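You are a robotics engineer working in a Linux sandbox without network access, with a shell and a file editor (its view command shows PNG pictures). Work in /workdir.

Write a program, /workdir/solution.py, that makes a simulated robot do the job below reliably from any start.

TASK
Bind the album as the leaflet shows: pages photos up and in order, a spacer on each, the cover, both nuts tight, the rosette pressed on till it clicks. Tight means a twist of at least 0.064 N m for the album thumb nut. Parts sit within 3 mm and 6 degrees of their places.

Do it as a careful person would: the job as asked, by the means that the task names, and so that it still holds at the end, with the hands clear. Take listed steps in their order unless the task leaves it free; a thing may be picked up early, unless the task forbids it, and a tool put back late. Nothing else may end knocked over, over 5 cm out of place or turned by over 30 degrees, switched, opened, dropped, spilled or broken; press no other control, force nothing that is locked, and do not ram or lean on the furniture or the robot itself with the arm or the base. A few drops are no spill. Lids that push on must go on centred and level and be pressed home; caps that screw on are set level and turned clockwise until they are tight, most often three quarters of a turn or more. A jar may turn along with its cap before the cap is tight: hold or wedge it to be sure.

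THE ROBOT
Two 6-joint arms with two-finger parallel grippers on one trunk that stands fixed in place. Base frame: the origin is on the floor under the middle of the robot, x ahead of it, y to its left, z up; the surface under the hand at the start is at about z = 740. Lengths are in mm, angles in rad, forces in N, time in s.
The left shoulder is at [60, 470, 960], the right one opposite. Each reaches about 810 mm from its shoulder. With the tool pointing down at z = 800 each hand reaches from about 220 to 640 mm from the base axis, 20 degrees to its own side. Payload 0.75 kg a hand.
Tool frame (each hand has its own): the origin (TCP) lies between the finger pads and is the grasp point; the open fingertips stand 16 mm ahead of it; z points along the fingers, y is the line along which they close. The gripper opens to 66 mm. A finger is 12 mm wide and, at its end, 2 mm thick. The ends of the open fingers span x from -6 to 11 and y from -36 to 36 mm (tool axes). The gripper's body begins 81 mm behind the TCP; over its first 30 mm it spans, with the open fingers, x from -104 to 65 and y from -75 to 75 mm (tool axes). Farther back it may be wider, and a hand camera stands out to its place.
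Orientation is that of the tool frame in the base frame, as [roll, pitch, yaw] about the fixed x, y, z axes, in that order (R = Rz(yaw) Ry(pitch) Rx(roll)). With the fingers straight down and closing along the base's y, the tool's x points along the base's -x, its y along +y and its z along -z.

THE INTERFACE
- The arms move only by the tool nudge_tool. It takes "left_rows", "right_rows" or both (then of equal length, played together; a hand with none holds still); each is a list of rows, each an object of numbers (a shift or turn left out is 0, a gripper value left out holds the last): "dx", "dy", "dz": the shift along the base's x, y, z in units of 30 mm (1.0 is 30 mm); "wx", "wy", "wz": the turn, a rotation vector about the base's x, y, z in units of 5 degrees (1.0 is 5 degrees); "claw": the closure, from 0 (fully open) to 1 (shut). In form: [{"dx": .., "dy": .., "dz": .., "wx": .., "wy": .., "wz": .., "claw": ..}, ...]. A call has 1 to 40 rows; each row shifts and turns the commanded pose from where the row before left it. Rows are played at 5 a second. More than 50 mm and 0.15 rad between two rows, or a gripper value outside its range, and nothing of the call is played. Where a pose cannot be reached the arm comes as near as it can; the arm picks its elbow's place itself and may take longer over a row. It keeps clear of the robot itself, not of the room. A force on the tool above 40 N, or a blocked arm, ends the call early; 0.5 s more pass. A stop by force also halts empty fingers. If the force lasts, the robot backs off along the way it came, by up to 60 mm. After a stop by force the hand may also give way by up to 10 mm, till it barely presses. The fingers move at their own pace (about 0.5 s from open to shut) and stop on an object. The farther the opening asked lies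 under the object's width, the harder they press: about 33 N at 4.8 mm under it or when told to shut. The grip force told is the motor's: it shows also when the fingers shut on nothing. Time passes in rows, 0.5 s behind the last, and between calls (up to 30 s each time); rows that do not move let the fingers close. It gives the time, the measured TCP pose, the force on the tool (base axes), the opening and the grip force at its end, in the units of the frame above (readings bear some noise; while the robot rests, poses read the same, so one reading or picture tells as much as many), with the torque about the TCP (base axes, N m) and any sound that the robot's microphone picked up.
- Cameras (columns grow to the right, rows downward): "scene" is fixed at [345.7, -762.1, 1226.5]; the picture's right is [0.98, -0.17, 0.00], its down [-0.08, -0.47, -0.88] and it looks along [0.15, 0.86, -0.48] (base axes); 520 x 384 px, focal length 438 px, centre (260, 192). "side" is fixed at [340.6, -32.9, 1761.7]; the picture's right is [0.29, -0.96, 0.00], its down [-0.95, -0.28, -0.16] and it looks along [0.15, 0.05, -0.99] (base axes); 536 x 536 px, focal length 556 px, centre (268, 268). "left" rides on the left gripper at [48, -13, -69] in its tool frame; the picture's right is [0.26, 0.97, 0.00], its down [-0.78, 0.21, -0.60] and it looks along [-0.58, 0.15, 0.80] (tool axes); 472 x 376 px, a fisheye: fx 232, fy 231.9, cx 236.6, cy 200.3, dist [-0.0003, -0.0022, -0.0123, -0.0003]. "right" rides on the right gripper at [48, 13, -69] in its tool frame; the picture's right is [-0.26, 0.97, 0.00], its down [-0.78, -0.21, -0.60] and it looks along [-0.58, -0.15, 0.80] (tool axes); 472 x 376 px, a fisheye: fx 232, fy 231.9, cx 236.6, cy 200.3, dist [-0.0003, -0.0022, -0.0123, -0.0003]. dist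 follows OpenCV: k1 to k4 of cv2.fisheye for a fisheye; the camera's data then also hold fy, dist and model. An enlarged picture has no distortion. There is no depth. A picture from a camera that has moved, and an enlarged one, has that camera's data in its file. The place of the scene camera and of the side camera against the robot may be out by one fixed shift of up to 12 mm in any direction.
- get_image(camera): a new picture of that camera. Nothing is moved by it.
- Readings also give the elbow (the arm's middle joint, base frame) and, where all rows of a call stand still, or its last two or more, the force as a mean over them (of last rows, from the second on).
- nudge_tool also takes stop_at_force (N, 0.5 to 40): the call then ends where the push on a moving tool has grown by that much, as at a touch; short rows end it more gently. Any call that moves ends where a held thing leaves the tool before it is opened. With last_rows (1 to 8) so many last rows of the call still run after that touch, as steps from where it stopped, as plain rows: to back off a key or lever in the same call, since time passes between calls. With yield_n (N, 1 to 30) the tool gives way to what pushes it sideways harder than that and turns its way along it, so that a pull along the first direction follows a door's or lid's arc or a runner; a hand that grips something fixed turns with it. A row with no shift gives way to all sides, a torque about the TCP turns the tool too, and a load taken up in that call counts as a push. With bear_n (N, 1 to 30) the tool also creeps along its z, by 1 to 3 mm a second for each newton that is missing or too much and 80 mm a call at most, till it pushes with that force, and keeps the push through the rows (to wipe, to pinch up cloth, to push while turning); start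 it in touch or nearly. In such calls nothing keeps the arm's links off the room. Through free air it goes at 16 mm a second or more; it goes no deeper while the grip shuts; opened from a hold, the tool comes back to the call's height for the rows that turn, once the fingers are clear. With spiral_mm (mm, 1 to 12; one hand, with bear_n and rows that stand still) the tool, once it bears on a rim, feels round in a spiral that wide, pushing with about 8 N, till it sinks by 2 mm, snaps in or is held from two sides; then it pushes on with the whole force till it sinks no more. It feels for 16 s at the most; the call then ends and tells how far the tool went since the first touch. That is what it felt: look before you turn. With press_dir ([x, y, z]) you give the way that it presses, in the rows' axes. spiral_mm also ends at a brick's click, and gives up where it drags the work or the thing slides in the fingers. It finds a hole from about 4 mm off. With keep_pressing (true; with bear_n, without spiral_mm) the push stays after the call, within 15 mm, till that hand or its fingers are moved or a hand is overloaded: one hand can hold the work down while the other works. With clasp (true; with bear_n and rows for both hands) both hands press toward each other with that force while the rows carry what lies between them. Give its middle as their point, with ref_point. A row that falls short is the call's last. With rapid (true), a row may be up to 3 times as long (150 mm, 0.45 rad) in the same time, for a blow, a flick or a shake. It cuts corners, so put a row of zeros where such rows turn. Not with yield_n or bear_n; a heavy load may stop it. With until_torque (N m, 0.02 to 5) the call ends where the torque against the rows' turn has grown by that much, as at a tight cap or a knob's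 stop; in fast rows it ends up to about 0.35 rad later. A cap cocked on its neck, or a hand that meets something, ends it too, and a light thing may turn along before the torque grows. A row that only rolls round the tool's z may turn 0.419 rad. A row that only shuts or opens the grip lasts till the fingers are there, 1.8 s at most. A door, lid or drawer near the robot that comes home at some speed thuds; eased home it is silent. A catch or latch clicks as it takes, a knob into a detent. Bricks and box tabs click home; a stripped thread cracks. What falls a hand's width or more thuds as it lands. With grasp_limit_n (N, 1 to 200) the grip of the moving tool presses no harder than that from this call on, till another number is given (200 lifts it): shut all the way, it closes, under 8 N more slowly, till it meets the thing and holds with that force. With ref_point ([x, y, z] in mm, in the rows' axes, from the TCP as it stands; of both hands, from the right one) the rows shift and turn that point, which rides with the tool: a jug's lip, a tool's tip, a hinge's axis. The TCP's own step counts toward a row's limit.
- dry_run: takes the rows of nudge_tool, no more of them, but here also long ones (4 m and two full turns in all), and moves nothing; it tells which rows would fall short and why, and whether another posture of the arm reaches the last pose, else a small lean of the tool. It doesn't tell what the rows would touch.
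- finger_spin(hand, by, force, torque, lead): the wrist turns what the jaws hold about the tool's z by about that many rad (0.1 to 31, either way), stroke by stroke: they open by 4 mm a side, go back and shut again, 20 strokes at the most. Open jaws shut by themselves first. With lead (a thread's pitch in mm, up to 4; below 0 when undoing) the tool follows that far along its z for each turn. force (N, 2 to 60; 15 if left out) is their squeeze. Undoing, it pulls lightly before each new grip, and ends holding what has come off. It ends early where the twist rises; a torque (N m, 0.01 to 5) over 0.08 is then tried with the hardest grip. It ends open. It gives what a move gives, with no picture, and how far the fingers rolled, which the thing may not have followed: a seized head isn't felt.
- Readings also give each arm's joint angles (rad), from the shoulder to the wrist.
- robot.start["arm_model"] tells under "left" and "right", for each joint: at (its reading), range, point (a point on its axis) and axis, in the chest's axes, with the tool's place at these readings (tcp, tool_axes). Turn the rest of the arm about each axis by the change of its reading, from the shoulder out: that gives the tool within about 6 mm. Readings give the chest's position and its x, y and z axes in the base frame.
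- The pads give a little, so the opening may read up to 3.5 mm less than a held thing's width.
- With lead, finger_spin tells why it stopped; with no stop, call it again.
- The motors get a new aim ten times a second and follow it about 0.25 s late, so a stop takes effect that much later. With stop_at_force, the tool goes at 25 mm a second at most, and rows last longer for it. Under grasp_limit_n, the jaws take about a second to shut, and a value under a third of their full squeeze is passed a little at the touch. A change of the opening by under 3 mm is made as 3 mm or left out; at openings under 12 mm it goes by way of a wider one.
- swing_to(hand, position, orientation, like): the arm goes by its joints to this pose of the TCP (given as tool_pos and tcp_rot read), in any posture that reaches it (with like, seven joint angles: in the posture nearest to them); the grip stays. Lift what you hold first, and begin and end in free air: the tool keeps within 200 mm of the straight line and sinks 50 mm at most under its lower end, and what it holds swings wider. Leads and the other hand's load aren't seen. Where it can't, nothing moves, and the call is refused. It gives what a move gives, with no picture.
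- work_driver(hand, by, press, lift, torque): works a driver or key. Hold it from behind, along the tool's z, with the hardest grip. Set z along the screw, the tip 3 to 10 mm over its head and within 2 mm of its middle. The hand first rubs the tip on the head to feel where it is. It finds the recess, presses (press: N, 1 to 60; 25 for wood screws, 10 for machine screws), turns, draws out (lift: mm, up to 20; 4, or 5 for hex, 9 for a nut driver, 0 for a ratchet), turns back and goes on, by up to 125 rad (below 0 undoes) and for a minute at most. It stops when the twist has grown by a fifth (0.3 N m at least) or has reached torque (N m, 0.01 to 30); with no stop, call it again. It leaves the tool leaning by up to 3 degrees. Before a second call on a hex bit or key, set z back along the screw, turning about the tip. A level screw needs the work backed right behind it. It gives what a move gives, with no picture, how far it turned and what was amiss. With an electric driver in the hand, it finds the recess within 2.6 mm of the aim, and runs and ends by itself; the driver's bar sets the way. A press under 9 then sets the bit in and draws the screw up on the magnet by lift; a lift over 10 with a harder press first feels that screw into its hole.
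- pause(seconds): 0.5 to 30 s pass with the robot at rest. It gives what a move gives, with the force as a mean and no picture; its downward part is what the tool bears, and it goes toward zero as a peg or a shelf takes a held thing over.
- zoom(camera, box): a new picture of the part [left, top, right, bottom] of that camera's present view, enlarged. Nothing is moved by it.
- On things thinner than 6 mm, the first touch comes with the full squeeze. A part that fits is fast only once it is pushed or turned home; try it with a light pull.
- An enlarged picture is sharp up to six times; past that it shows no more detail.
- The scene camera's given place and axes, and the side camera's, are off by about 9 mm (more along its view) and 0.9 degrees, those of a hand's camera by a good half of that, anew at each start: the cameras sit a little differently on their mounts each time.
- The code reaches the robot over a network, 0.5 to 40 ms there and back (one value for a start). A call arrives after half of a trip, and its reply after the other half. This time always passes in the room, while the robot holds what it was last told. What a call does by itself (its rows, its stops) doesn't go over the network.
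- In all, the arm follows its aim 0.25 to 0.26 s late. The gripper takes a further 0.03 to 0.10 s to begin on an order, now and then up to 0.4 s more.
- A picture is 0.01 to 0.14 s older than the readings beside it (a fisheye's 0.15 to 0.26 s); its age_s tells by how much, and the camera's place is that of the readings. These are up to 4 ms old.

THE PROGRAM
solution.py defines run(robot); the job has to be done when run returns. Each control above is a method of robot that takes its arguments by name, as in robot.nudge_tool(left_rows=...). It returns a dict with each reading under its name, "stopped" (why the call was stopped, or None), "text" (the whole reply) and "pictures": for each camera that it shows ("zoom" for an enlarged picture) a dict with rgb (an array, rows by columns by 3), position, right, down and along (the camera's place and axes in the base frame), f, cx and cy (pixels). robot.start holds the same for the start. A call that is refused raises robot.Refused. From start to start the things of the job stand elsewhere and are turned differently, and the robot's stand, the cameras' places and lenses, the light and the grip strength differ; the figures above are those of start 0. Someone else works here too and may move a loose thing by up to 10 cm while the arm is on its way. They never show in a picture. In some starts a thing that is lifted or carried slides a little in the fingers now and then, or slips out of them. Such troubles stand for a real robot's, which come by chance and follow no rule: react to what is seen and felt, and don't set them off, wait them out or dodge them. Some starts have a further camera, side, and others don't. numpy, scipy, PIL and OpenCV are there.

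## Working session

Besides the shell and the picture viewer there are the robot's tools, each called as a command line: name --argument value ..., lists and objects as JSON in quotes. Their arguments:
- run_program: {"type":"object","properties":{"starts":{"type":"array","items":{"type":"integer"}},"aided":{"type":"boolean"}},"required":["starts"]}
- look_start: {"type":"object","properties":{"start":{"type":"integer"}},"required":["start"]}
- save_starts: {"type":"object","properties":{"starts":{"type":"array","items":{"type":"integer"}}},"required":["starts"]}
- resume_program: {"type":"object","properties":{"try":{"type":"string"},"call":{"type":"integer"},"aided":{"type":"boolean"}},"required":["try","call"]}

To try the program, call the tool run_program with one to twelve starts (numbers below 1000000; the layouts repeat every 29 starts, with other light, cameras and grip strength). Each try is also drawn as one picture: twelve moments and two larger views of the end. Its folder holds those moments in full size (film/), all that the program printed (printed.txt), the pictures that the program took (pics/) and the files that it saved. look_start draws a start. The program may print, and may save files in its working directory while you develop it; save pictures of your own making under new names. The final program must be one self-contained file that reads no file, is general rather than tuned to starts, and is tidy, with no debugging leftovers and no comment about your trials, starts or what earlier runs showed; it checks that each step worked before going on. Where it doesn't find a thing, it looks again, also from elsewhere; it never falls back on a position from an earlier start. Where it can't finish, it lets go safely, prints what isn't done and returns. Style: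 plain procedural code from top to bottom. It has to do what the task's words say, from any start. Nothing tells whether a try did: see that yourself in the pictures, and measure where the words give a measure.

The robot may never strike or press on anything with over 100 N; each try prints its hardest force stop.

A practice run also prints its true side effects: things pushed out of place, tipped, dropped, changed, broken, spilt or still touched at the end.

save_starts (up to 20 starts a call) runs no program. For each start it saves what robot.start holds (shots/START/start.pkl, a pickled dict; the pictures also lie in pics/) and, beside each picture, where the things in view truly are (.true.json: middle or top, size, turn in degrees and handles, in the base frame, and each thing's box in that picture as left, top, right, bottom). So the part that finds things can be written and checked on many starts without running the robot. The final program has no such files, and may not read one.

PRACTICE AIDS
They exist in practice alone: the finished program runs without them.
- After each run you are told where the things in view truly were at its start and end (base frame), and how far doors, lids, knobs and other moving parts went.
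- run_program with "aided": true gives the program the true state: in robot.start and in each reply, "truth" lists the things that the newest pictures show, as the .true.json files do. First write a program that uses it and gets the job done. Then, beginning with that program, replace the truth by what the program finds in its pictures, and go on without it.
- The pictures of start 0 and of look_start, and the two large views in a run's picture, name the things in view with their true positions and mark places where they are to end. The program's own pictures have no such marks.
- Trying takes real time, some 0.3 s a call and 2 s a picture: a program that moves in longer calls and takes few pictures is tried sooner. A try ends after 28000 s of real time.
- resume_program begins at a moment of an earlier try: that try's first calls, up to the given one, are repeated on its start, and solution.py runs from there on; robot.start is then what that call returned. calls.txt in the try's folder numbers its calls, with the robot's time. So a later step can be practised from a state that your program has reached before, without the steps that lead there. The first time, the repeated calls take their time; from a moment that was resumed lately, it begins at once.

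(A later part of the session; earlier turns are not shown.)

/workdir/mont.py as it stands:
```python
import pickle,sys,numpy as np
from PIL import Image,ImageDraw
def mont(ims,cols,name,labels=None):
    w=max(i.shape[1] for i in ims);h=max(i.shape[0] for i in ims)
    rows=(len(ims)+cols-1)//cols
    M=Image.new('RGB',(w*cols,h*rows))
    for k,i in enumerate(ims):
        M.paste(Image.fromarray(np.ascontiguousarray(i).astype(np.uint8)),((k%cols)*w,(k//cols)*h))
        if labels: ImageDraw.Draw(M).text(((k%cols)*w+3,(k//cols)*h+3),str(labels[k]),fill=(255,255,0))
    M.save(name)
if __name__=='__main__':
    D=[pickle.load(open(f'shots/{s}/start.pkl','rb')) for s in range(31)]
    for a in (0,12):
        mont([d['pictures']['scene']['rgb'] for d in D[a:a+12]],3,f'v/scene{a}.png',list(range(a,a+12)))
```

```bash
cd /workdir; cat d_work.py
```

```text
# ------------------------------------------------------------ looking round

def park(arm):
    if not arm.parked:
        travel(arm, base_pose(arm) @ leaning([320, arm.side * 290, BOARD_HEIGHT + 110], 0, 5), 100, opening=66)
        arm.parked = True


def call_up(arm):
    """Gives one arm the whole board."""
    for other in world.arms.values():
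        if other is not arm:
            park(other)
    arm.parked = False


def covers(pose, thing, margin=3):
    return (abs(apply(inv(thing.pose), pose[:3, 3])[:2]) < thing.kind.half + margin).all()


def settled(view, kind, pose):
    """A fitted pose, moved along the line of sight onto what the thing lies on, and level unless clearly not."""
    place, eye = pose[:3, 3], inv(view.board)[:3, 3]
    if not kind.round:
        if pose[2, 2] < np.cos(0.07):
            return pose
        return flat(*place[:2], place[2] if place[2] > floor_under(pose) + 2.5 else floor_under(pose), heading(pose))
    for _ in range(2):
        beyond = (abs(place[:2]) - BOARD_HALF).max()
        floor = 0 if beyond < -1 else TABLE if beyond > kind.half[0] + 1 else ASKEW
        if world.album is not None and (abs(apply(inv(world.album), place)[:2]) < (61, 29)).all():
            floor = world.stack
        place = place + (place + kind.edges[0][0, 2] * UP - eye) * (floor - place[2]) / (place[2] + kind.edges[0][0, 2] - eye[2])
    return flat(*place[:2], floor, heading(pose))


def take_stock(view, anywhere=False):
    """Looks for all things whose place is not known; if anywhere, also aslant and on top of others."""
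    for name, kind in KINDS.items():
        for height in (5, 18, 32) if anywhere else (5 * (not kind.round and name != 'back cover'),):
            missing = [thing for thing in world.things if thing.kind is kind and thing.pose is None]
            for score, pose in search(view, kind, flat(*inv(view.board)[:2, 3], height), 330) if missing else ():
                others = [thing for thing in world.things if thing.pose is not None and covers(pose, thing)]
                if not missing or score < 0.45 - 0.1 * anywhere or (abs(pose[:2, 3]) > BOARD_HALF + (150, 110)).any():
                    continue
                if others and not anywhere:
                    continue
                pose, quality = refine(view, kind, pose, 3 + 3 * anywhere, 0.03 + 0.1 * anywhere)
                twin = any(thing.kind is kind and np.linalg.norm(gap(thing.pose, pose)[:2]) < 9 for thing in others)
                print('  found', name, round(score, 2), round(quality, 2), pose[:3, 3].round(1), np.degrees(heading(pose)).round(), twin)
                if quality > 0.86 - 0.1 * (anywhere and not kind.round) and not twin:
                    missing.pop(0).pose = settled(view, kind, pose)


def survey():
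    """Looks from one place after another till every thing has been seen."""
    for anywhere in (False, True):
        for x, y, lean in ((380, 260, 40), (540, 240, 33), (380, -50, 40), (380, -290, 40), (540, -280, 33),
                           (280, -120, 25), (300, -340, 20), (300, 120, 25), (500, -60, 33)):
            if all(thing.pose is not None for thing in world.things):
                return
            arm = world.arms['left' if y > 0 else 'right']
            poses = [base_pose(arm) @ leaning([x, y, BOARD_HEIGHT + 160 - 30 * anywhere], yaw, lean - less)
                     for yaw in (0, -0.3, -0.6) for less in (0, 10, 20)]
            call_up(arm)
            travel(arm, next(pose for pose in poses if strain(arm, pose) < 3), 160, opening=66)
            take_stock(look(arm), anywhere)
    if any(thing.pose is None for thing in world.things):
        raise Trouble('not found: ' + ', '.join(thing.name for thing in world.things if thing.pose is None))


def look_for(arm, thing):
    """Looks from above for a thing that has fallen or been moved near where the hand is."""
    arm.held = thing.pose = None
    grip(arm, 66)
    for height in (90, 140):
        if thing.pose is None:
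            tip = tip_pose(arm)
            travel(arm, raised(tip, max(height - tip[2, 3], 0)), height)
            view = look(arm)
            take_stock(view)
            take_stock(view, anywhere=True)


def sight(view, thing):
    """Finds a thing in a close view. False if it is no longer about where it was."""
    fits = [refine(view, thing.kind, pose, 3, 0.04) for _, pose in search(view, thing.kind, thing.pose, 20, False)[:2]]
    pose, quality = max(fits, key=lambda fit: fit[1], default=(None, 0))
    print('  sight', thing.name, round(quality, 2), (gap(thing.pose, pose) * K).round(1) if fits else '')
    if quality > 0.7:
        thing.pose = settled(view, thing.kind, pose)
    return quality > 0.7


# ------------------------------------------------------ taking and leaving

def holding(arm, kind):
    return abs(arm.opening - 2 * kind.half[1] + 1) < 4


def pick(arm, thing, hold):
    """Takes a thing, if it still lies where it was last seen."""
    kind = thing.kind
    call_up(arm)
    travel(arm, raised(grasp_pose(kind, thing.pose, hold), 22), opening=66)
    if not sight(look(arm), thing):
        look_for(arm, thing)
        return False
    goal = grasp_pose(kind, thing.pose, hold)
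    glide(arm, raised(goal, 6), opening=opening_for(kind))
    for _ in range(3):
        glide(arm, goal, 3, free=False)
        miss = gap(tip_pose(arm), goal)
        if miss[2] > -1.3 and np.linalg.norm(miss[:2]) < 2.5:
            break
    grip(arm, 0, kind.squeeze)
    print('  pick', thing.name, (miss * K).round(1), (gap(tip_pose(arm), goal) * K).round(1), arm.opening)
    if not holding(arm, kind):
        grip(arm, opening_for(kind))
        return False
    x, _, z = apply(inv(thing.pose @ flat(0, 0, 0, hold[2])), tip_pose(arm)[:3, 3])
    arm.held, world.in_hand = inv(flat(0, 0, 0, hold[2]) @ leaning([x, 0, z], 0, hold[0])), thing
    return True


def measure_hold(arm, thing):
    """Looks how the thing sits in the fingers, in which it may have pivoted. False if it is not there as it should be."""
    kind = thing.kind
    if not holding(arm, kind):
        return False
    view = world.view = look(arm)
    if kind.round:
        pose, quality = refine(view, kind, view.tip @ arm.held, 0.3, 0.015)
    else:
        fits = [refine(view, kind, view.tip @ frame(rot([0, pivot, 0]), 0) @ arm.held, 1, (0.015, 0.06))
                for pivot in (0, -0.09, 0.09, -0.18, 0.18, -0.27, 0.27)]
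        pose, quality = max(fits, key=lambda fit: fit[1] + 0.04 * (fit is fits[0]))
    print('  hold', round(quality, 2), (gap(np.eye(4), inv(view.tip @ arm.held) @ pose) * K).round(1), arm.opening)
    if quality < (0.35 if kind.round else 0.68):
        return False
    arm.held = inv(view.tip) @ pose
    return True


def lowest_finger(tip):
    return apply(tip, [[-4.9, 0, 0], [4.9, 0, 0]])[:, 2].min()


def let_go(arm, thing, pose):
    """Lowers the held thing till it or the fingers are just above a level pose, and opens them."""
    goal = pose @ inv(arm.held)
    glide(arm, raised(goal, max(pose[2, 3] - lowest_finger(goal), 0) + 1), free=False)
    print('  release', (gap(pose, tip_pose(arm) @ arm.held) * K).round(1))
    grip(arm, min(2 * thing.kind.half[1] + 8, 66))
    arm.held, thing.pose = None, pose


def put_down(arm, thing, spot):
    """Leaves the held thing at a spot; if it has slipped out, looks where it lies."""
    if holding(arm, thing.kind):
        travel(arm, raised(spot @ inv(arm.held), 14))
    if holding(arm, thing.kind):
        let_go(arm, thing, spot)
    else:
        look_for(arm, thing)


# ---------------------------------------------------------------- the stack

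def layer_pose(kind, height):
    """Where a flat part belongs when its underside is at this height."""
    return world.album @ flat(0, POST_Y - kind.holes_y, height)


def lower_onto(arm, thing, goal, depth):
    """Rehearses the way down to just over a pose of the held thing, then goes depth mm past that pose.

    Returns where the thing has got to, as seen from that pose, or None if it is not held properly."""
    bias = come_down(arm, raised(goal, 6) @ inv(arm.held))
    print('  above', (gap(goal, tip_pose(arm) @ arm.held) * K).round(1))
    if measure_hold(arm, thing):
        come_down(arm, raised(goal, 6) @ inv(arm.held), bias, 6 + depth)
        if measure_hold(arm, thing):
            print('  in', (gap(goal, tip_pose(arm) @ arm.held) * K).round(1))
            return inv(goal) @ tip_pose(arm) @ arm.held
    return None


def thread(arm, thing, turn):
    """Brings the held part's holes over the posts and lowers it onto them. True once it is on both."""
    kind = thing.kind
    holes = [[side * POST_X, kind.holes_y, 0] for side in (1, -1)]
    travel(arm, layer_pose(kind, POST_TOP + 16) @ turn @ inv(arm.held))
    for dx, dy in ((0, 0), (0, 0), (0, 1), (0, -1), (1, 0), (-1, 0), (0, 0)):
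        goal = flat(dx, dy, 0) @ layer_pose(kind, POST_TOP) @ turn
        reached = lower_onto(arm, thing, goal, 6.5) if measure_hold(arm, thing) else None
        if reached is None:
            return False
        miss = apply(reached, holes) - holes
        if miss[:, 2].max() < -2.5 and abs(miss[:, :2]).max() < 3:
            return True
        glide(arm, raised(tip_pose(arm), 16))
    return False


def follow_album(view):
    """Takes the album's place from the tips of its posts, where both show."""
    (far, first), (near, second) = (find_brass(view, post_place(side)) for side in (1, -1))
    print('  posts', round(first, 2), round(second, 2), apply(inv(world.album), [far, near])[:, :2].round(1).tolist())
    if min(first, second) > 0.65 and abs(np.linalg.norm(far - near) - 2 * POST_X) < 1.3:
        seen = flat(*(far + near)[:2] / 2, 0, np.arctan2(*(far - near)[1::-1])) @ flat(0, -POST_Y, 0)
        world.album = shifted(world.album, 0.7 * gap(world.album, seen))


def tap(place, leans, depth):
    """Brings shut fingertips down on a place, aiming depth mm under it. Returns how far over it they stop."""
    arm, pose = easiest(place, leans)
    pose = raised(pose, pose[2, 3] - lowest_finger(pose) + 1.2)
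    above = raised(pose, POST_TOP + 14 - place[2])
    call_up(arm)
    travel(arm, above, opening=0)
    glide(arm, raised(pose, -depth), 3, free=False)
    height = gap(pose, tip_pose(arm))[2]
    print('  tap', (gap(pose, tip_pose(arm)) * K).round(1))
    glide(arm, above, 10)
    return height


def settle_layer(arm, kind):
    """Checks, seen aslant, that a flat part lies flat on the stack; pats it down where it has wedged."""
    least = 0.7
    for _ in range(3):
        call_up(arm)
        travel(arm, world.album @ leaning([-20, 20 + 50 * arm.side, 62], 0, 38), 50, opening=66)
        view = look(arm)
        follow_album(view)
        seat = layer_pose(kind, world.stack)
        pose, quality = refine(view, kind, seat, 0.3, 0.003, slide=False)
        miss = gap(seat, pose)
        print('  seated', round(quality, 2), (miss * K).round(1))
        if quality > least and abs(miss[1]) + POST_X * abs(miss[5]) < 1.4 / least:
            return True
        top = world.stack + kind.edges[0][0, 2]
        if tap(apply(world.album, [14, POST_Y, top]), (25, 31, 36), 3) < 2.5:
            least = 0.45
    return False


def stack_up(thing):
    """Threads one flat part onto the posts."""
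    kind, seat = thing.kind, layer_pose(thing.kind, world.stack + 4)
    for _ in range(6):
        arm, hold = fetch(thing, lambda arm, hold: best_turn(arm, kind, seat, hold, None)[0])
        turn = inv(seat) @ best_turn(arm, kind, seat, hold, None)[1]
        if not thread(arm, thing, turn):
            put_down(arm, thing, thing.pose)
            continue
        let_go(arm, thing, layer_pose(kind, max(world.stack, 7)) @ turn)
        if settle_layer(arm, kind):
            thing.bound, thing.pose = True, layer_pose(kind, world.stack)
            world.stack += kind.edges[0][0, 2]
            return
        look_for(arm, thing)
    raise Trouble('the %s could not be threaded' % thing.name)


def fetch(thing, cost_at_goal):
    """Gets a thing into the hand that is to fit it, handing it over where need be: (arm, hold)."""
    for _ in range(8):
        survey()
        arm, hold, thing.pose, spot = plan(thing, cost_at_goal, set_down=thing.kind.round and thing.pose[2, 3] == ASKEW)
        if pick(arm, thing, hold):
            if spot is None:
                return arm, hold
            put_down(arm, thing, spot)
    raise Trouble('the %s could not be picked up' % thing.name)


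# ----------------------------------------------------------------- the nuts

def post_place(side):
    return apply(world.album, [side * POST_X, POST_Y, POST_TOP])


def circling(arm, post, turn, sink, step):
    """Motor aims that carry the hand clockwise round a post, step rad a row, bearing down by sink mm."""
    tip = tip_pose(arm)
    tip = raised(tip @ flat(0, apply(inv(tip), post)[1], 0), -sink)
    path = [joints_for(arm, flat(*post, -angle) @ flat(*-post) @ tip) for angle in np.linspace(0, max(turn, 0.05), 12)]
    return aims_for(arm, spaced(arm, [arm.q] + path[1:], 30, step))[0]


def twist_in(arm, reply):
    """The twist against a clockwise turn, from the torque on the wrist's last joint."""
    axis = forward(arm, arm.q)[:3, 2]
    return np.array(reply[arm.name + '_torque']) @ axis / axis[2]


def start_nut(arm, thing, side, lean):
    """Sets the held nut on a post and gives it its first turn. Returns the post's place, or None."""
    yaws = stroke_yaws(arm, post_place(side), lean)
    travel(arm, flat(*post_place(side), yaws[0]) @ flat(-28, 0, 18) @ inv(arm.held))
    if not measure_hold(arm, thing):
        return None
    post, score = find_brass(world.view, post_place(side))
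    print('  post', round(score, 2), (post - post_place(side)).round(1), len(yaws))
    post = post if score > 0.65 else post_place(side)
    glide(arm, flat(*post, yaws[0]) @ flat(0, 0, 20) @ inv(arm.held), 10)
    for _ in range(5):
        reached = lower_onto(arm, thing, flat(*post, yaws[0]), 4)
        if reached is None:
            return None
        if np.linalg.norm(reached[:2, 3]) < 1.5:
            aims = circling(arm, post, yaws[0] - yaws[-1], 3, 0.06)
            r = play(arm, aims, [None] * len(aims))
            print('  started', (tip_pose(arm) @ arm.held)[:3, 3] - post, nut_truth(r))
            arm.held = None
            return post
        glide(arm, raised(tip_pose(arm), 16))
    return None


def find_nut_on(arm, post, turned):
    """Opens the fingers and looks at the nut between them. Returns the post's place under it, or None."""
    grip(arm, 32)
    swing(arm, arm.q - hang(arm, arm.q)[0])
    foot = flat(*post[:2], max(POST_TOP - 1.5 - PITCH * turned / (2 * np.pi), world.stack))
    view = look(arm)
    pose, quality = refine(view, KINDS['nut'], foot, 0.5, 0.01)
    print('  nut', round(quality, 2), (gap(foot, pose) * K).round(1), refine(view, KINDS['nut'], foot, 4, 0.01)[0][2, 3].round(1), round(turned / 6.283, 2), nut_truth(REC[-1][2]))
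    return np.r_[pose[:2, 3], POST_TOP] if quality > 0.5 else None


def grasp_anew(arm, post, yaws, lean):
    """Opens the fingers, goes back round the nut to the first of the yaws and grips it hard."""
    back = [yaw for yaw in yaws[:0:-1] if yaw > heading(tip_pose(arm))] + [yaws[0]]
    path = [joints_for(arm, round_grasp(post, yaw, lean)) for yaw in back]
    aims = [arm.aim] + aims_for(arm, spaced(arm, [arm.q] + path, 30, 0.14))[0]
    play(arm, aims + aims[-1:] * 2, [28] * (len(aims) + 1) + [10], grasp_limit_n=200)
    print('   shut', (gap(round_grasp(post, yaws[0], lean), tip_pose(arm)) * K).round(0)[:3], arm.opening, end='')
    return holding(arm, KINDS['nut'])


def feel_twist(arm, post):
    """Turns the nut on in small steps. Returns a twist that at least three of them have met."""
    aims = circling(arm, post, 0.42, 1, 0.028)
    twists = [twist_in(arm, play(arm, aims[k:k + 3], [None] * 3)) for k in range(0, len(aims) - 2, 3)]
    print('  feel', np.round(twists, 2), nut_truth(REC[-1][2]))
    return sorted(twists)[-3]


def run_down(arm, post, lean):
    """Turns a nut that sits on its post, stroke by stroke, till it is tight. False if it comes off."""
    turned, loose, strokes = 0, [0.0], 0
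    while turned < 11 * 2 * np.pi and strokes < 160:
        stopped = not arm.sure
        if strokes % 8 == 0 or stopped:
            post = find_nut_on(arm, post, turned)
            if post is None:
                return False
            yaws = stroke_yaws(arm, post, lean)
        strokes += 1
        if not grasp_anew(arm, post, yaws, lean):
            arm.sure = False
            continue
        start = heading(tip_pose(arm))
        if turned > 4 * 2 * np.pi and stopped or turned > 6.5 * 2 * np.pi:
            if feel_twist(arm, post) - np.median(loose) > TIGHT and holding(arm, KINDS['nut']):
                return True
        aims = circling(arm, post, heading(tip_pose(arm)) - yaws[-1], *((3, 0.06) if turned < 2 else (1, 0.11)))
        options = {'until_torque': 0.1} if turned > 4 * 2 * np.pi else {}
        reply = play(arm, aims, [None] * len(aims), **options)
        loose.append(twist_in(arm, reply))
        turned += start - heading(tip_pose(arm))
        print('  turn', np.degrees(start - heading(tip_pose(arm))).round(), round(loose[-1], 2), reply['clock'], nut_truth(reply))
    raise Trouble('a nut does not get tight')


def screw_on(thing, side):
    """Screws a nut down tight on the far or the near post."""
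    def cost_at_goal(arm, hold):
        count = len(stroke_yaws(arm, post_place(side), hold[0]))
        return 80 / count if count > 6 else np.inf

    for _ in range(6):
        arm, hold = fetch(thing, cost_at_goal)
        post = start_nut(arm, thing, side, hold[0])
        if post is None:
            put_down(arm, thing, thing.pose)
        elif run_down(arm, post, hold[0]):
            grip(arm, 32)
            thing.bound, thing.pose = True, flat(*post[:2], world.stack)
            return
        else:
            look_for(arm, thing)
    raise Trouble('a nut could not be screwed on')


# -------------------------------------------------------------- the rosette

def press(arm, seat, lean):
    """Puts two fingertips on the rosette, beside its pearl, and bears down harder and harder till it snaps."""
    tip = seat @ leaning([5, 0, 10 + 4.9 * np.sin(np.radians(lean))], 0, lean)
    glide(arm, raised(tip, 12), opening=13)
    bias = come_down(arm, raised(tip, 7))
    come_down(arm, raised(tip, 7), bias, 8)
    rest, height = arm.aim, tip_pose(arm)[2, 3]
    print('  touch', (gap(tip, tip_pose(arm)) * K).round(1))
    levers = np.array([height - tip_pose(arm, arm.q + 1e-3 * e)[2, 3] for e in np.eye(6)])
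    for force in (8, 13, 18, 22, 26, 29, 32, 35):
        if world.snapped:
            break
        reply = play(arm, [rest + levers * force / STIFFNESS] * 3, [None] * 3)
        print('  press', force, reply[arm.name + '_force'], (gap(tip, tip_pose(arm)) * K).round(1), nut_truth(reply))
        if reply['stopped'] or reply[arm.name + '_force'][2] > 29:
            break
    play(arm, [rest] * 2, [None] * 2)
    glide(arm, raised(tip, 22), 8, free=False)


def set_on_stud(arm, thing, seat):
    """Leaves the held rosette on the stud. Returns its pose there, or None if it is not on it."""
    travel(arm, seat @ flat(-32, 0, 22) @ inv(arm.held))
    if not measure_hold(arm, thing):
        return None
    stud, score = find_brass(world.view, seat[:3, 3] + 5 * UP)
    print('  stud', round(score, 2), (stud - seat[:3, 3]).round(1))
    if score > 0.65:
        seat = flat(*stud[:2], seat[2, 3], heading(seat))
    glide(arm, raised(seat, 22) @ inv(arm.held), 10)
    for _ in range(4):
        reached = lower_onto(arm, thing, raised(seat, 6), 6)
        if reached is None:
            return None
        if world.snapped or reached[2, 3] < -3 and np.linalg.norm(reached[:2, 3]) < 2.5:
            grip(arm, 38)
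            arm.held = None
            glide(arm, raised(tip_pose(arm), 14), 4, free=False)
            return seat
        glide(arm, raised(tip_pose(arm), 16))
    return None


def press_on(thing):
    """Sets the rosette on the cover's stud and presses it home."""
    kind, stud = thing.kind, world.album @ flat(0, STUD_Y, world.stack)
    for _ in range(6):
        arm, hold = fetch(thing, lambda arm, hold: best_turn(arm, kind, stud, hold, None)[0])
        world.snapped = False
        seat = set_on_stud(arm, thing, best_turn(arm, kind, stud, hold, None)[1])
        if seat is None:
            put_down(arm, thing, thing.pose)
            continue
        for _ in range(3):
            if not world.snapped:
                press(arm, seat, hold[0])
            thing.pose = seat
            travel(arm, raised(grasp_pose(kind, seat, hold), 22), 50, opening=66)
            if not sight(look(arm), thing) or np.linalg.norm(gap(seat, thing.pose)[:2]) > 3:
                break
            if world.snapped:
                thing.bound = True
                return
        look_for(arm, thing)
    raise Trouble('the rosette could not be pressed on')


# ------------------------------------------------------------------ the job

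def prepare():
    """Calibrates both arms, finds all parts and takes a close look at the back cover."""
    set_up(world.arms['right'])
    park(world.arms['right'])
    set_up(world.arms['left'])
    survey()
    for thing in world.things[1:12]:
        x, y = (52, 24) if thing.name == 'spacer' else (30, 20)
        world.rails += [(thing.pose @ flat(side * x, 0, 0), (2, y), 7) for side in (1, -1)]
    spacers = [thing for thing in world.things if thing.name == 'spacer']
    for thing, pose in zip(spacers, sorted((thing.pose for thing in spacers), key=lambda pose: abs(pose[1, 3]))):
        thing.pose = pose
    back, arm = world.things[0], world.arms['left']
    world.jig = back.pose
    for _ in range(4):
        survey()
        back.pose = flat(*back.pose[:2, 3], 0, np.arctan(np.tan(heading(back.pose))))
        call_up(arm)
        travel(arm, back.pose @ leaning([-10, 10, 60], -0.4, 36))
        if sight(look(arm), back):
            back.bound, world.album = True, flat(*back.pose[:2, 3], 0, heading(back.pose))
            return
        look_for(arm, back)
    raise Trouble('the back cover could not be made out')


def assemble():
    *layers, far_nut, near_nut, rosette = world.things[1:]
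    for thing in layers:
        if not thing.bound:
            stack_up(thing)
    if not far_nut.bound:
        screw_on(far_nut, 1)
    if not near_nut.bound:
        screw_on(near_nut, -1)
    press_on(rosette)


def withdraw():
    """Puts back what a hand still holds, and takes both hands away."""
    for arm in world.arms.values():
        if arm.held is not None:
            put_down(arm, world.in_hand, world.in_hand.pose)
        if arm.seen_at is not None:
            grip(arm, max(arm.opening, 40))
            park(arm)


def run(robot):
    world.robot = robot
    world.arms = {name: make_arm(robot.start, name) for name in ('right', 'left')}
    names = ['back cover'] + [name for colour in PAGE_ORDER for name in (colour + ' page', 'spacer')]
    world.things = [SimpleNamespace(name=name, kind=KINDS[name], pose=None, bound=False)
                    for name in names + ['front cover', 'nut', 'nut', 'rosette']]
    note(robot.start)
    try:
        prepare()
        assemble()
    except (Trouble, robot.Refused) as trouble:
        print('Stopped:', trouble)
    withdraw()
    left = [thing.name for thing in world.things[1:] if not thing.bound]
    print('Not done: ' + ', '.join(left) if left else 'The album is bound.')
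```

```bash
cd /workdir; cat dbg.py lib.py
```

```text
import pickle, time, traceback, copy, os
np.set_printoptions(suppress=True, linewidth=200, precision=2)
K = np.array([1, 1, 1, 1000, 1000, 1000])
REC, VIEWS, STATES, T0 = [], [], {}, time.time()


class Proxy:
    def __init__(s, robot):
        s.r = robot; s.start = robot.start; s.Refused = robot.Refused; s.n = 0

    def __getattr__(s, k):
        f = getattr(s.r, k)
        def g(**kw):
            r = f(**kw); s.n += 1
            REC.append((k, kw, r))
            t = r.get('text', '')
            extra = [l for l in t.split('\n') if l and not l.startswith(('left_', 'right_', 'chest', 'clock', 'left joints', 'right joints', 'truth'))]
            extra = [l for l in extra if not l.startswith('stops so far')]
            if extra and k not in ('get_image', 'zoom'):
                print('   [call %d %s] %s' % (s.n, k, ' | '.join(extra)[:300]))
            return r
        return g


def checkpoint(tag):
    d = {k: v for k, v in vars(world).items() if k not in ('robot', 'view')}
    STATES[world.robot.n] = pickle.dumps(d)
    print('CHECKPOINT', tag, 'call', world.robot.n, 'real', round(time.time() - T0))


def _wrap(name):
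    f = globals()[name]
    def g(*a, **kw):
        r = f(*a, **kw); checkpoint(name + ' ' + getattr(a[0], 'name', '') if a else name); return r
    globals()[name] = g


for _n in ('prepare', 'stack_up', 'screw_on', 'press_on'):
    if _n in globals(): _wrap(_n)
_locate, _refine = locate, refine
def locate(arm, picture):
    v = _locate(arm, picture); v.n = world.robot.n; v.arm = arm.name; v.fits = []; VIEWS.append(v); return v
def refine(view, kind, pose, *a, **kw):
    r = _refine(view, kind, pose, *a, **kw)
    if hasattr(view, 'fits'): view.fits.append(([n for n in KINDS if KINDS[n] is kind][0], pose, a, r))
    return r


_run = run
def run(robot):
    t0 = time.time()
    p = Proxy(robot)
    try:
        if 'RESUME' in globals():
            vars(world).update(pickle.loads(pickle.load(open('/workdir/runs/%s/states.pkl' % RESUME[0], 'rb'))[RESUME[3] if len(RESUME) > 3 else RESUME[1]]))
            world.robot = p; p.n = RESUME[1]
            for t in world.things: t.kind = KINDS[t.name]
            if len(RESUME) > 3:
                note(robot.start)
                for a in world.arms.values(): a.sure = False; a.aim = a.q - hang(a, a.q)[0]
            globals()[RESUME[2]]()
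        else:
            _run(p)
    except Exception:
        print(traceback.format_exc()[-900:])
    print('calls', p.n, 'real', round(time.time() - t0), time.strftime('%H:%M', time.gmtime(t0)), time.strftime('%H:%M'), '\n' + '.' * 1500)
    for v in VIEWS: v.rgb = v.rgb.astype(np.float16)
    pickle.dump(dict(start=robot.start, rec=REC, views=VIEWS), open('rec.pkl', 'wb'))
    pickle.dump(STATES, open('states.pkl', 'wb'))


def nut_truth(r):
    t = [t for t in r.get('truth', []) if ('nut' in t['name'] or 'rosette' in t['name']) and t['centre'][2] > 770]
    c = [t for t in r.get('truth', []) if 'back cover' in t['name']]
    return ' '.join('%s %d %d |' % (np.array(t['centre'], int), t['yaw'], t['tilt']) for t in t + c)
import pickle,time,sys
exec(open('/workdir/a_core.py').read()+open('/workdir/b_see.py').read()+open('/workdir/c_plan.py').read())
from mont import mont
np.set_printoptions(suppress=True,linewidth=200,precision=2)
K=np.array([1,1,1,1000,1000,1000])
def rect(v,pose,hx,hy,res=.25):
    xs=np.arange(hx,-hx-1e-6,-res);ys=np.arange(hy,-hy-1e-6,-res)
    P=np.stack(np.broadcast_arrays(xs[:,None],ys[None,:],0.),-1)
    return np.nan_to_num(sample(v.rgb,v.picture,v.board@pose,P)).clip(0,255).astype(np.uint8)
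def draw(v,kind,pose,res=.25,m=12):
    z=kind.edges[0][0,2];hx,hy=kind.half+m
    I=rect(v,pose@flat(0,0,z),hx,hy,res)
    cam=inv(v.board@pose)[:3,3]
    for p in kind.edges[0]:
        p=cam+(p-cam)*(z-cam[2])/(p[2]-cam[2]);I[int(round((hx-p[0])/res)),int(round((hy-p[1])/res))]=(0,255,255)
    return I
def old(run):
    X=pickle.load(open(f'runs/{run}/rec.pkl','rb'))['extra'];g={}
    for e in X:
        v=e[2]
        if not hasattr(v,'locked'): continue
        raw=v.picture['rgb'].astype(np.float32)
        g.setdefault(e[1],np.nansum(v.rgb,(0,1))/raw.sum((0,1)))
        v.rgb=without_fingers(SimpleNamespace(opening=v.opening,mount=inv(v.tip)@inv(v.board)),v.picture,raw*g[e[1]])
    return [e for e in X if hasattr(e[2],'locked')]
def load(run):
    X=pickle.load(open(f'runs/{run}/rec.pkl','rb'))
    for v in X['views']: v.rgb=v.rgb.astype(np.float32)
    return X,{v.n:v for v in X['views']}
```

run_program --starts '[16,6,8,27]' --aided true

```text
start 16: the program ran to its end; ended at 1382 s after 644 calls; force stops 1, the hardest at 47 N; side effects: none; picture: runs/032_start16/film.png
truly, at the start (base frame, mm): red album page middle [685.0, 245.0, 755.0], turned -90.0 degrees; spacer strip middle [530.0, -150.0, 754.0], turned -90.0 degrees; cream album page middle [530.0, 155.0, 755.0], turned -90.0 degrees; spacer strip middle [530.0, -198.0, 754.0], turned -90.0 degrees; green album page middle [530.0, 335.0, 755.0], turned -90.0 degrees; spacer strip middle [530.0, -246.0, 754.0], turned -90.0 degrees; pink album page middle [685.0, 155.0, 755.0], turned -90.0 degrees; spacer strip middle [530.0, -294.0, 754.0], turned -90.0 degrees; blue album page middle [530.0, 245.0, 755.0], turned -90.0 degrees; spacer strip middle [530.0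, -342.0, 754.0], turned -90.0 degrees; album front cover middle [685.0, -155.0, 757.0], turned -90.0 degrees; album thumb nut middle [503.0, -85.0, 752.0], turned 79.0 degrees; album thumb nut middle [463.0, -76.0, 752.0], turned -26.0 degrees; red rosette middle [669.0, -337.0, 752.0], turned -17.0 degrees; album back cover middle [555.0, 0.0, 765.0], turned -90.0 degrees; brown project board middle [610.0, 0.0, 746.0], turned -90.0 degrees
truly, at the end (base frame, mm): red album page middle [556.0, 0.0, 751.0], turned -90.0 degrees; spacer strip middle [555.0, 20.0, 752.0], turned -90.0 degrees; cream album page middle [543.0, -6.0, 770.0], turned -91.0 degrees; spacer strip middle [530.0, -198.0, 754.0], turned -90.0 degrees; green album page middle [530.0, 335.0, 755.0], turned -90.0 degrees; spacer strip middle [530.0, -246.0, 754.0], turned -90.0 degrees; pink album page middle [685.0, 155.0, 755.0], turned -90.0 degrees; spacer strip middle [530.0, -294.0, 754.0], turned -90.0 degrees; blue album page middle [530.0, 245.0, 755.0], turned -90.0 degrees; spacer strip middle [530.0, -342.0, 754.0], turned -90.0 degrees; album front cover middle [685.0, -155.0, 757.0], turned -90.0 degrees; album thumb nut middle [503.0, -85.0, 752.0], turned 79.0 degrees; album thumb nut middle [463.0, -76.0, 752.0], turned -26.0 degrees; red rosette middle [669.0, -337.0, 752.0], turned -17.0 degrees; album back cover middle [555.0, 0.0, 765.0], turned -90.0 degrees; brown project board middle [610.0, 0.0, 746.0], turned -90.0 degrees
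 left (39, 0, 0) -1.0 None
  sight cream page 0.66 [ -6.6   0.4  -0.5 125.9  -5.   -1.4]
  found cream page 0.38 0.75 [-53.7  -8.5   5.7] -1.0 False
  found cream page 0.5 0.67 [-58.8  -8.8  19.5] -1.0 False
  found cream page 0.55 0.68 [-65.8  -9.2  34.7] -1.0 False
  found cream page 0.44 0.7 [-60.5  -3.8   5.7] -7.0 False
  found cream page 0.5 0.7 [-69.3  -8.3  17.6] -1.0 False
  found cream page 0.54 0.61 [-62.7  -9.3  31.4] -1.0 False
  found cream page 0.39 0.85 [-80.7  28.3  29.3] -180.0 False
  plan cream page 10.8 left (36, 0, 3.141592653589793) -180.0 (array([-259.,   93.,   -6.]), np.float64(52.0))
  sight cream page 0.7 [ 19.9  -6.1  -6.8  95.6 -29.8  -5.9]
  found cream page 0.47 0.73 [-55.1  21.6   5.9] 180.0 False
  found cream page 0.58 0.81 [-61.3 -11.3  19.6] -1.0 False
Stopped: the cream page could not be picked up
Not done: cream page, spacer, green page, spacer, pink page, spacer, blue page, spacer, front cover, nut, nut, rosette
calls 643 real 1547 02:40 03:06 
.........................................................................................................................................................................................................................................................................................................................................................................................................................................................................................................................................................................................................................................................................................................................................................................................................................................................................................................................................................................................................................................................................................................................................................................................................................................................................................................................................................................................................................................................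...................................................................................................

start 6: the program ran to its end; ended at 353 s after 178 calls; force stops 0; side effects: none; picture: runs/032_start6/film.png
truly, at the start (base frame, mm): red album page middle [635.0, 295.0, 755.0], turned -90.0 degrees; spacer strip middle [480.0, -100.0, 754.0], turned -90.0 degrees; cream album page middle [480.0, 205.0, 755.0], turned -90.0 degrees; spacer strip middle [480.0, -148.0, 754.0], turned -90.0 degrees; green album page middle [480.0, 385.0, 755.0], turned -90.0 degrees; spacer strip middle [480.0, -196.0, 754.0], turned -90.0 degrees; pink album page middle [635.0, 205.0, 755.0], turned -90.0 degrees; spacer strip middle [480.0, -244.0, 754.0], turned -90.0 degrees; blue album page middle [480.0, 295.0, 755.0], turned -90.0 degrees; spacer strip middle [480.0, -292.0, 754.0], turned -90.0 degrees; album front cover middle [635.0, -105.0, 757.0], turned -90.0 degrees; album thumb nut middle [571.0, -181.0, 752.0], turned -81.0 degrees; album thumb nut middle [554.0, -358.0, 746.0], turned -99.0 degrees; red rosette middle [729.0, -190.0, 750.0], turned -102.0 degrees; album back cover middle [505.0, 50.0, 765.0], turned -90.0 degrees; brown project board middle [560.0, 50.0, 746.0], turned -90.0 degrees
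truly, at the end (base frame, mm): red album page middle [506.0, 51.0, 751.0], turned -90.0 degrees; spacer strip middle [506.0, 71.0, 752.0], turned -90.0 degrees; cream album page middle [480.0, 205.0, 755.0], turned -90.0 degrees; spacer strip middle [480.0, -148.0, 754.0], turned -90.0 degrees; green album page middle [480.0, 385.0, 755.0], turned -90.0 degrees; spacer strip middle [480.0, -196.0, 754.0], turned -90.0 degrees; pink album page middle [635.0, 205.0, 755.0], turned -90.0 degrees; spacer strip middle [480.0, -244.0, 754.0], turned -90.0 degrees; blue album page middle [480.0, 295.0, 755.0], turned -90.0 degrees; spacer strip middle [480.0, -292.0, 754.0], turned -90.0 degrees; album front cover middle [635.0, -105.0, 757.0], turned -90.0 degrees; album thumb nut middle [571.0, -181.0, 752.0], turned -80.0 degrees; album thumb nut middle [554.0, -358.0, 746.0], turned -99.0 degrees; red rosette middle [729.0, -190.0, 750.0], turned -102.0 degrees; album back cover middle [505.0, 50.0, 765.0], turned -90.0 degrees; brown project board middle [560.0, 50.0, 746.0], turned -90.0 degrees
ne
  sight spacer 0.31 [  1.3   1.5  -2.1   4.5 -19.7 149.5]
  found spacer 0.47 0.47 [-41.8 -44.8   0.4] 12.0 False
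  found spacer 0.65 0.81 [-47.4  21.   10.1] -0.0 False
  plan spacer 46.1 left (31, 0, 0) -0.0 None
  sight spacer 0.6 [14.6  0.2  0.5  1.6 -1.6  1.9]
  found spacer 0.65 0.98 [-54.4  20.9   7.2] -0.0 False
  plan spacer 137.0 left (31, 0, 0) -0.0 None
  sight spacer 0.34 [  5.6   0.7   0.6   9.7 -12.6 138.9]
  found spacer 0.65 0.95 [-54.1  20.8   5.1] -0.0 False
  plan spacer 237.3 left (31, 0, 0) -0.0 None
  sight spacer 0.35 [  7.    1.6   0.2  12.4 -13.8 143.3]
  found spacer 0.65 0.8 [-47.7  21.    9.9] -0.0 False
  plan spacer 49.8 left (31, 0, 0) -0.0 None
  sight spacer 0.64 [15.1  0.1  0.2  5.9  4.   1.6]
  found spacer 0.64 0.98 [-54.4  20.9   7.1] -0.0 False
Stopped: the spacer could not be picked up
Not done: spacer, cream page, spacer, green page, spacer, pink page, spacer, blue page, spacer, front cover, nut, nut, rosette
calls 178 real 365 02:40 02:46 
............................................................................................................................................................................................................................................................................................................................................................................................................................................................................................................................................................................................................................................................................................................................................................................................................................................................................................................................................................................................................................................................................................................................................................................................................................................................................................................................................................................................................................................................................................................................................................

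start 8: the program ran to its end; ended at 954 s after 479 calls; force stops 0; side effects: none; picture: runs/032_start8/film.png
truly, at the start (base frame, mm): red album page middle [635.0, 345.0, 755.0], turned -90.0 degrees; spacer strip middle [480.0, -50.0, 754.0], turned -90.0 degrees; cream album page middle [480.0, 255.0, 755.0], turned -90.0 degrees; spacer strip middle [480.0, -98.0, 754.0], turned -90.0 degrees; green album page middle [480.0, 435.0, 755.0], turned -90.0 degrees; spacer strip middle [480.0, -146.0, 754.0], turned -90.0 degrees; pink album page middle [635.0, 255.0, 755.0], turned -90.0 degrees; spacer strip middle [480.0, -194.0, 754.0], turned -90.0 degrees; blue album page middle [480.0, 345.0, 755.0], turned -90.0 degrees; spacer strip middle [480.0, -242.0, 754.0], turned -90.0 degrees; album front cover middle [635.0, -55.0, 757.0], turned -90.0 degrees; album thumb nut middle [368.0, 44.0, 746.0], turned 112.0 degrees; album thumb nut middle [586.0, -332.0, 746.0], turned -149.0 degrees; red rosette middle [711.0, -163.0, 752.0], turned 45.0 degrees; album back cover middle [505.0, 100.0, 765.0], turned -90.0 degrees; brown project board middle [560.0, 100.0, 746.0], turned -90.0 degrees
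truly, at the end (base frame, mm): red album page middle [506.0, 99.0, 751.0], turned -90.0 degrees; spacer strip middle [506.0, 119.0, 752.0], turned -90.0 degrees; cream album page middle [507.0, 100.0, 772.0], turned -91.0 degrees; spacer strip middle [507.0, 119.0, 775.0], turned -91.0 degrees; green album page middle [480.0, 435.0, 755.0], turned -90.0 degrees; spacer strip middle [480.0, -146.0, 754.0], turned -90.0 degrees; pink album page middle [635.0, 255.0, 755.0], turned -90.0 degrees; spacer strip middle [480.0, -194.0, 754.0], turned -90.0 degrees; blue album page middle [480.0, 345.0, 755.0], turned -90.0 degrees; spacer strip middle [480.0, -242.0, 754.0], turned -90.0 degrees; album front cover middle [635.0, -55.0, 757.0], turned -90.0 degrees; album thumb nut middle [368.0, 44.0, 746.0], turned 112.0 degrees; album thumb nut middle [586.0, -332.0, 746.0], turned -149.0 degrees; red rosette middle [711.0, -163.0, 752.0], turned 45.0 degrees; album back cover middle [505.0, 99.0, 765.0], turned -90.0 degrees; brown project board middle [560.0, 100.0, 746.0], turned -90.0 degrees
11.8] 1.0 False
  found spacer 0.47 0.61 [ 132.1 -103.1   17.5] 90.0 False
  found spacer 0.44 0.54 [-84.7  18.6  23.1] 1.0 False
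  found spacer 0.48 0.64 [-73.4  18.7  33.6] 1.0 False
  found spacer 0.43 0.61 [117.2 -98.4  31.3] 90.0 False
  found spacer 0.66 0.7 [-65.5  19.5  14.9] 1.0 False
  found spacer 0.48 0.62 [ 135.1 -174.8   18.3] 90.0 False
  found spacer 0.47 0.57 [-141.5  201.2   16.3] 91.0 False
  found spacer 0.41 0.61 [-83.9  19.4  25. ] 0.0 False
  found spacer 0.47 0.69 [-77.8  19.2  32. ] 1.0 False
  found spacer 0.45 0.6 [ 126.8 -101.1   29.3] 90.0 False
  found spacer 0.43 0.54 [-132.   193.    32.1] 90.0 False
  found spacer 0.72 0.86 [-42.5  -2.1   5.6] 16.0 False
  plan spacer 226.4 left (0, 0, 0) 16.0 None
  sight spacer 0 
  found spacer 0.43 0.8 [ -27.6 -301.6    4.7] 90.0 False
Stopped: the spacer could not be picked up
Not done: spacer, green page, spacer, pink page, spacer, blue page, spacer, front cover, nut, nut, rosette
calls 479 real 949 02:40 02:56 
............................................................................................................................................................................................................................................................................................................................................................................................................................................................................................................................................................................................................................................................................................................................................................................................................................................................................................................................................................................................................................................................................................................................................................................................................................................................................................................................................................................................................................................................................................................................................................

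start 27: the program ran to its end; ended at 904 s after 436 calls; force stops 1, the hardest at 40 N; side effects: none; picture: runs/032_start27/film.png
truly, at the start (base frame, mm): red album page middle [635.0, 295.0, 755.0], turned -90.0 degrees; spacer strip middle [480.0, -100.0, 754.0], turned -90.0 degrees; cream album page middle [480.0, 205.0, 755.0], turned -90.0 degrees; spacer strip middle [480.0, -148.0, 754.0], turned -90.0 degrees; green album page middle [480.0, 385.0, 755.0], turned -90.0 degrees; spacer strip middle [480.0, -196.0, 754.0], turned -90.0 degrees; pink album page middle [635.0, 205.0, 755.0], turned -90.0 degrees; spacer strip middle [480.0, -244.0, 754.0], turned -90.0 degrees; blue album page middle [480.0, 295.0, 755.0], turned -90.0 degrees; spacer strip middle [480.0, -292.0, 754.0], turned -90.0 degrees; album front cover middle [635.0, -105.0, 757.0], turned -90.0 degrees; album thumb nut middle [435.0, -371.0, 746.0], turned -177.0 degrees; album thumb nut middle [392.0, -288.0, 748.0], turned 143.0 degrees; red rosette middle [633.0, -298.0, 752.0], turned -24.0 degrees; album back cover middle [505.0, 50.0, 765.0], turned -90.0 degrees; brown project board middle [560.0, 50.0, 746.0], turned -90.0 degrees
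truly, at the end (base frame, mm): red album page middle [506.0, 50.0, 751.0], turned -90.0 degrees; spacer strip middle [506.0, 70.0, 752.0], turned -90.0 degrees; cream album page middle [478.0, 207.0, 755.0], turned -94.0 degrees; spacer strip middle [480.0, -148.0, 754.0], turned -90.0 degrees; green album page middle [480.0, 385.0, 755.0], turned -90.0 degrees; spacer strip middle [481.0, -196.0, 754.0], turned -90.0 degrees; pink album page middle [635.0, 205.0, 755.0], turned -90.0 degrees; spacer strip middle [481.0, -244.0, 754.0], turned -90.0 degrees; blue album page middle [480.0, 295.0, 755.0], turned -90.0 degrees; spacer strip middle [481.0, -292.0, 754.0], turned -90.0 degrees; album front cover middle [635.0, -105.0, 757.0], turned -90.0 degrees; album thumb nut middle [435.0, -371.0, 746.0], turned -177.0 degrees; album thumb nut middle [393.0, -287.0, 747.0], turned 148.0 degrees; red rosette middle [634.0, -298.0, 752.0], turned -24.0 degrees; album back cover middle [506.0, 50.0, 765.0], turned -90.0 degrees; grey basket middle [560.0, -550.0, 780.0], turned -180.0 degrees
9
  hold 0.98 [-0.   0.  -0.1  0.1 -1.   0.3] 54.9
  in [-0.4 -0.6 -0.7 -5.9 -5.9  1.9]
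  hold 0.94 [ 0.  -0.  -0.  -0.8  0.6 -0.3] 54.9
  above [ 0.8 -0.   5.5  0.2 -0.5 -1.4]
  hold 0.93 [ 0.   0.  -0.   1.5  0.2 -0.2] 54.9
  hold 0.97 [-0.1  0.   0.   0.3  9.   0.5] 54.9
  in [-0.4 -0.6 -0.7 -2.2  3.8 -2.3]
  hold 0.97 [ 0.1 -0.  -0.1  0.3  3.1 -0.6] 54.9
  above [ 0.2  1.2  5.3  5.6  1.5 -2.3]
  hold 0.97 [-0.   0.   0.1  0.3 -0.  -0.1] 54.9
  hold 0.97 [-0.   0.  -0.   3.3 33.   0.9] 54.9
  in [  1.7  -1.4  -1.8 -10.7  27.4   9. ]
  hold 0.95 [-0.1 -0.1 -0.3  2.6 -4.1  1.2] 54.9
  above [0.  1.2 4.1 0.5 2.1 4.8]
  hold 0.99 [ 0.1  0.1  0.2 -1.8  4.7 -1.9] 54.9
  hold 1.0 [-0.2 -0.  -0.3  8.8 73.7  1.1] 54.9
  in [ 0.8 -1.2 -3.5  1.4 71.7  2.6]
  release [ 0.1 -0.1  4.9 -2.8 -4.4 -1.7]
Stopped: the cream page could not be threaded
Not done: cream page, spacer, green page, spacer, pink page, spacer, blue page, spacer, front cover, nut, nut, rosette
calls 436 real 1090 02:40 02:59 
.................................................................................................................................................................................................................................................................................................................................................................................................................................................................................................................................................................................................................................................................................................................................................................................................................................................................................................................................................................................................................................................................................................................................................................................................................................................................................................................................................................................................................................................................................................................................................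...........
```

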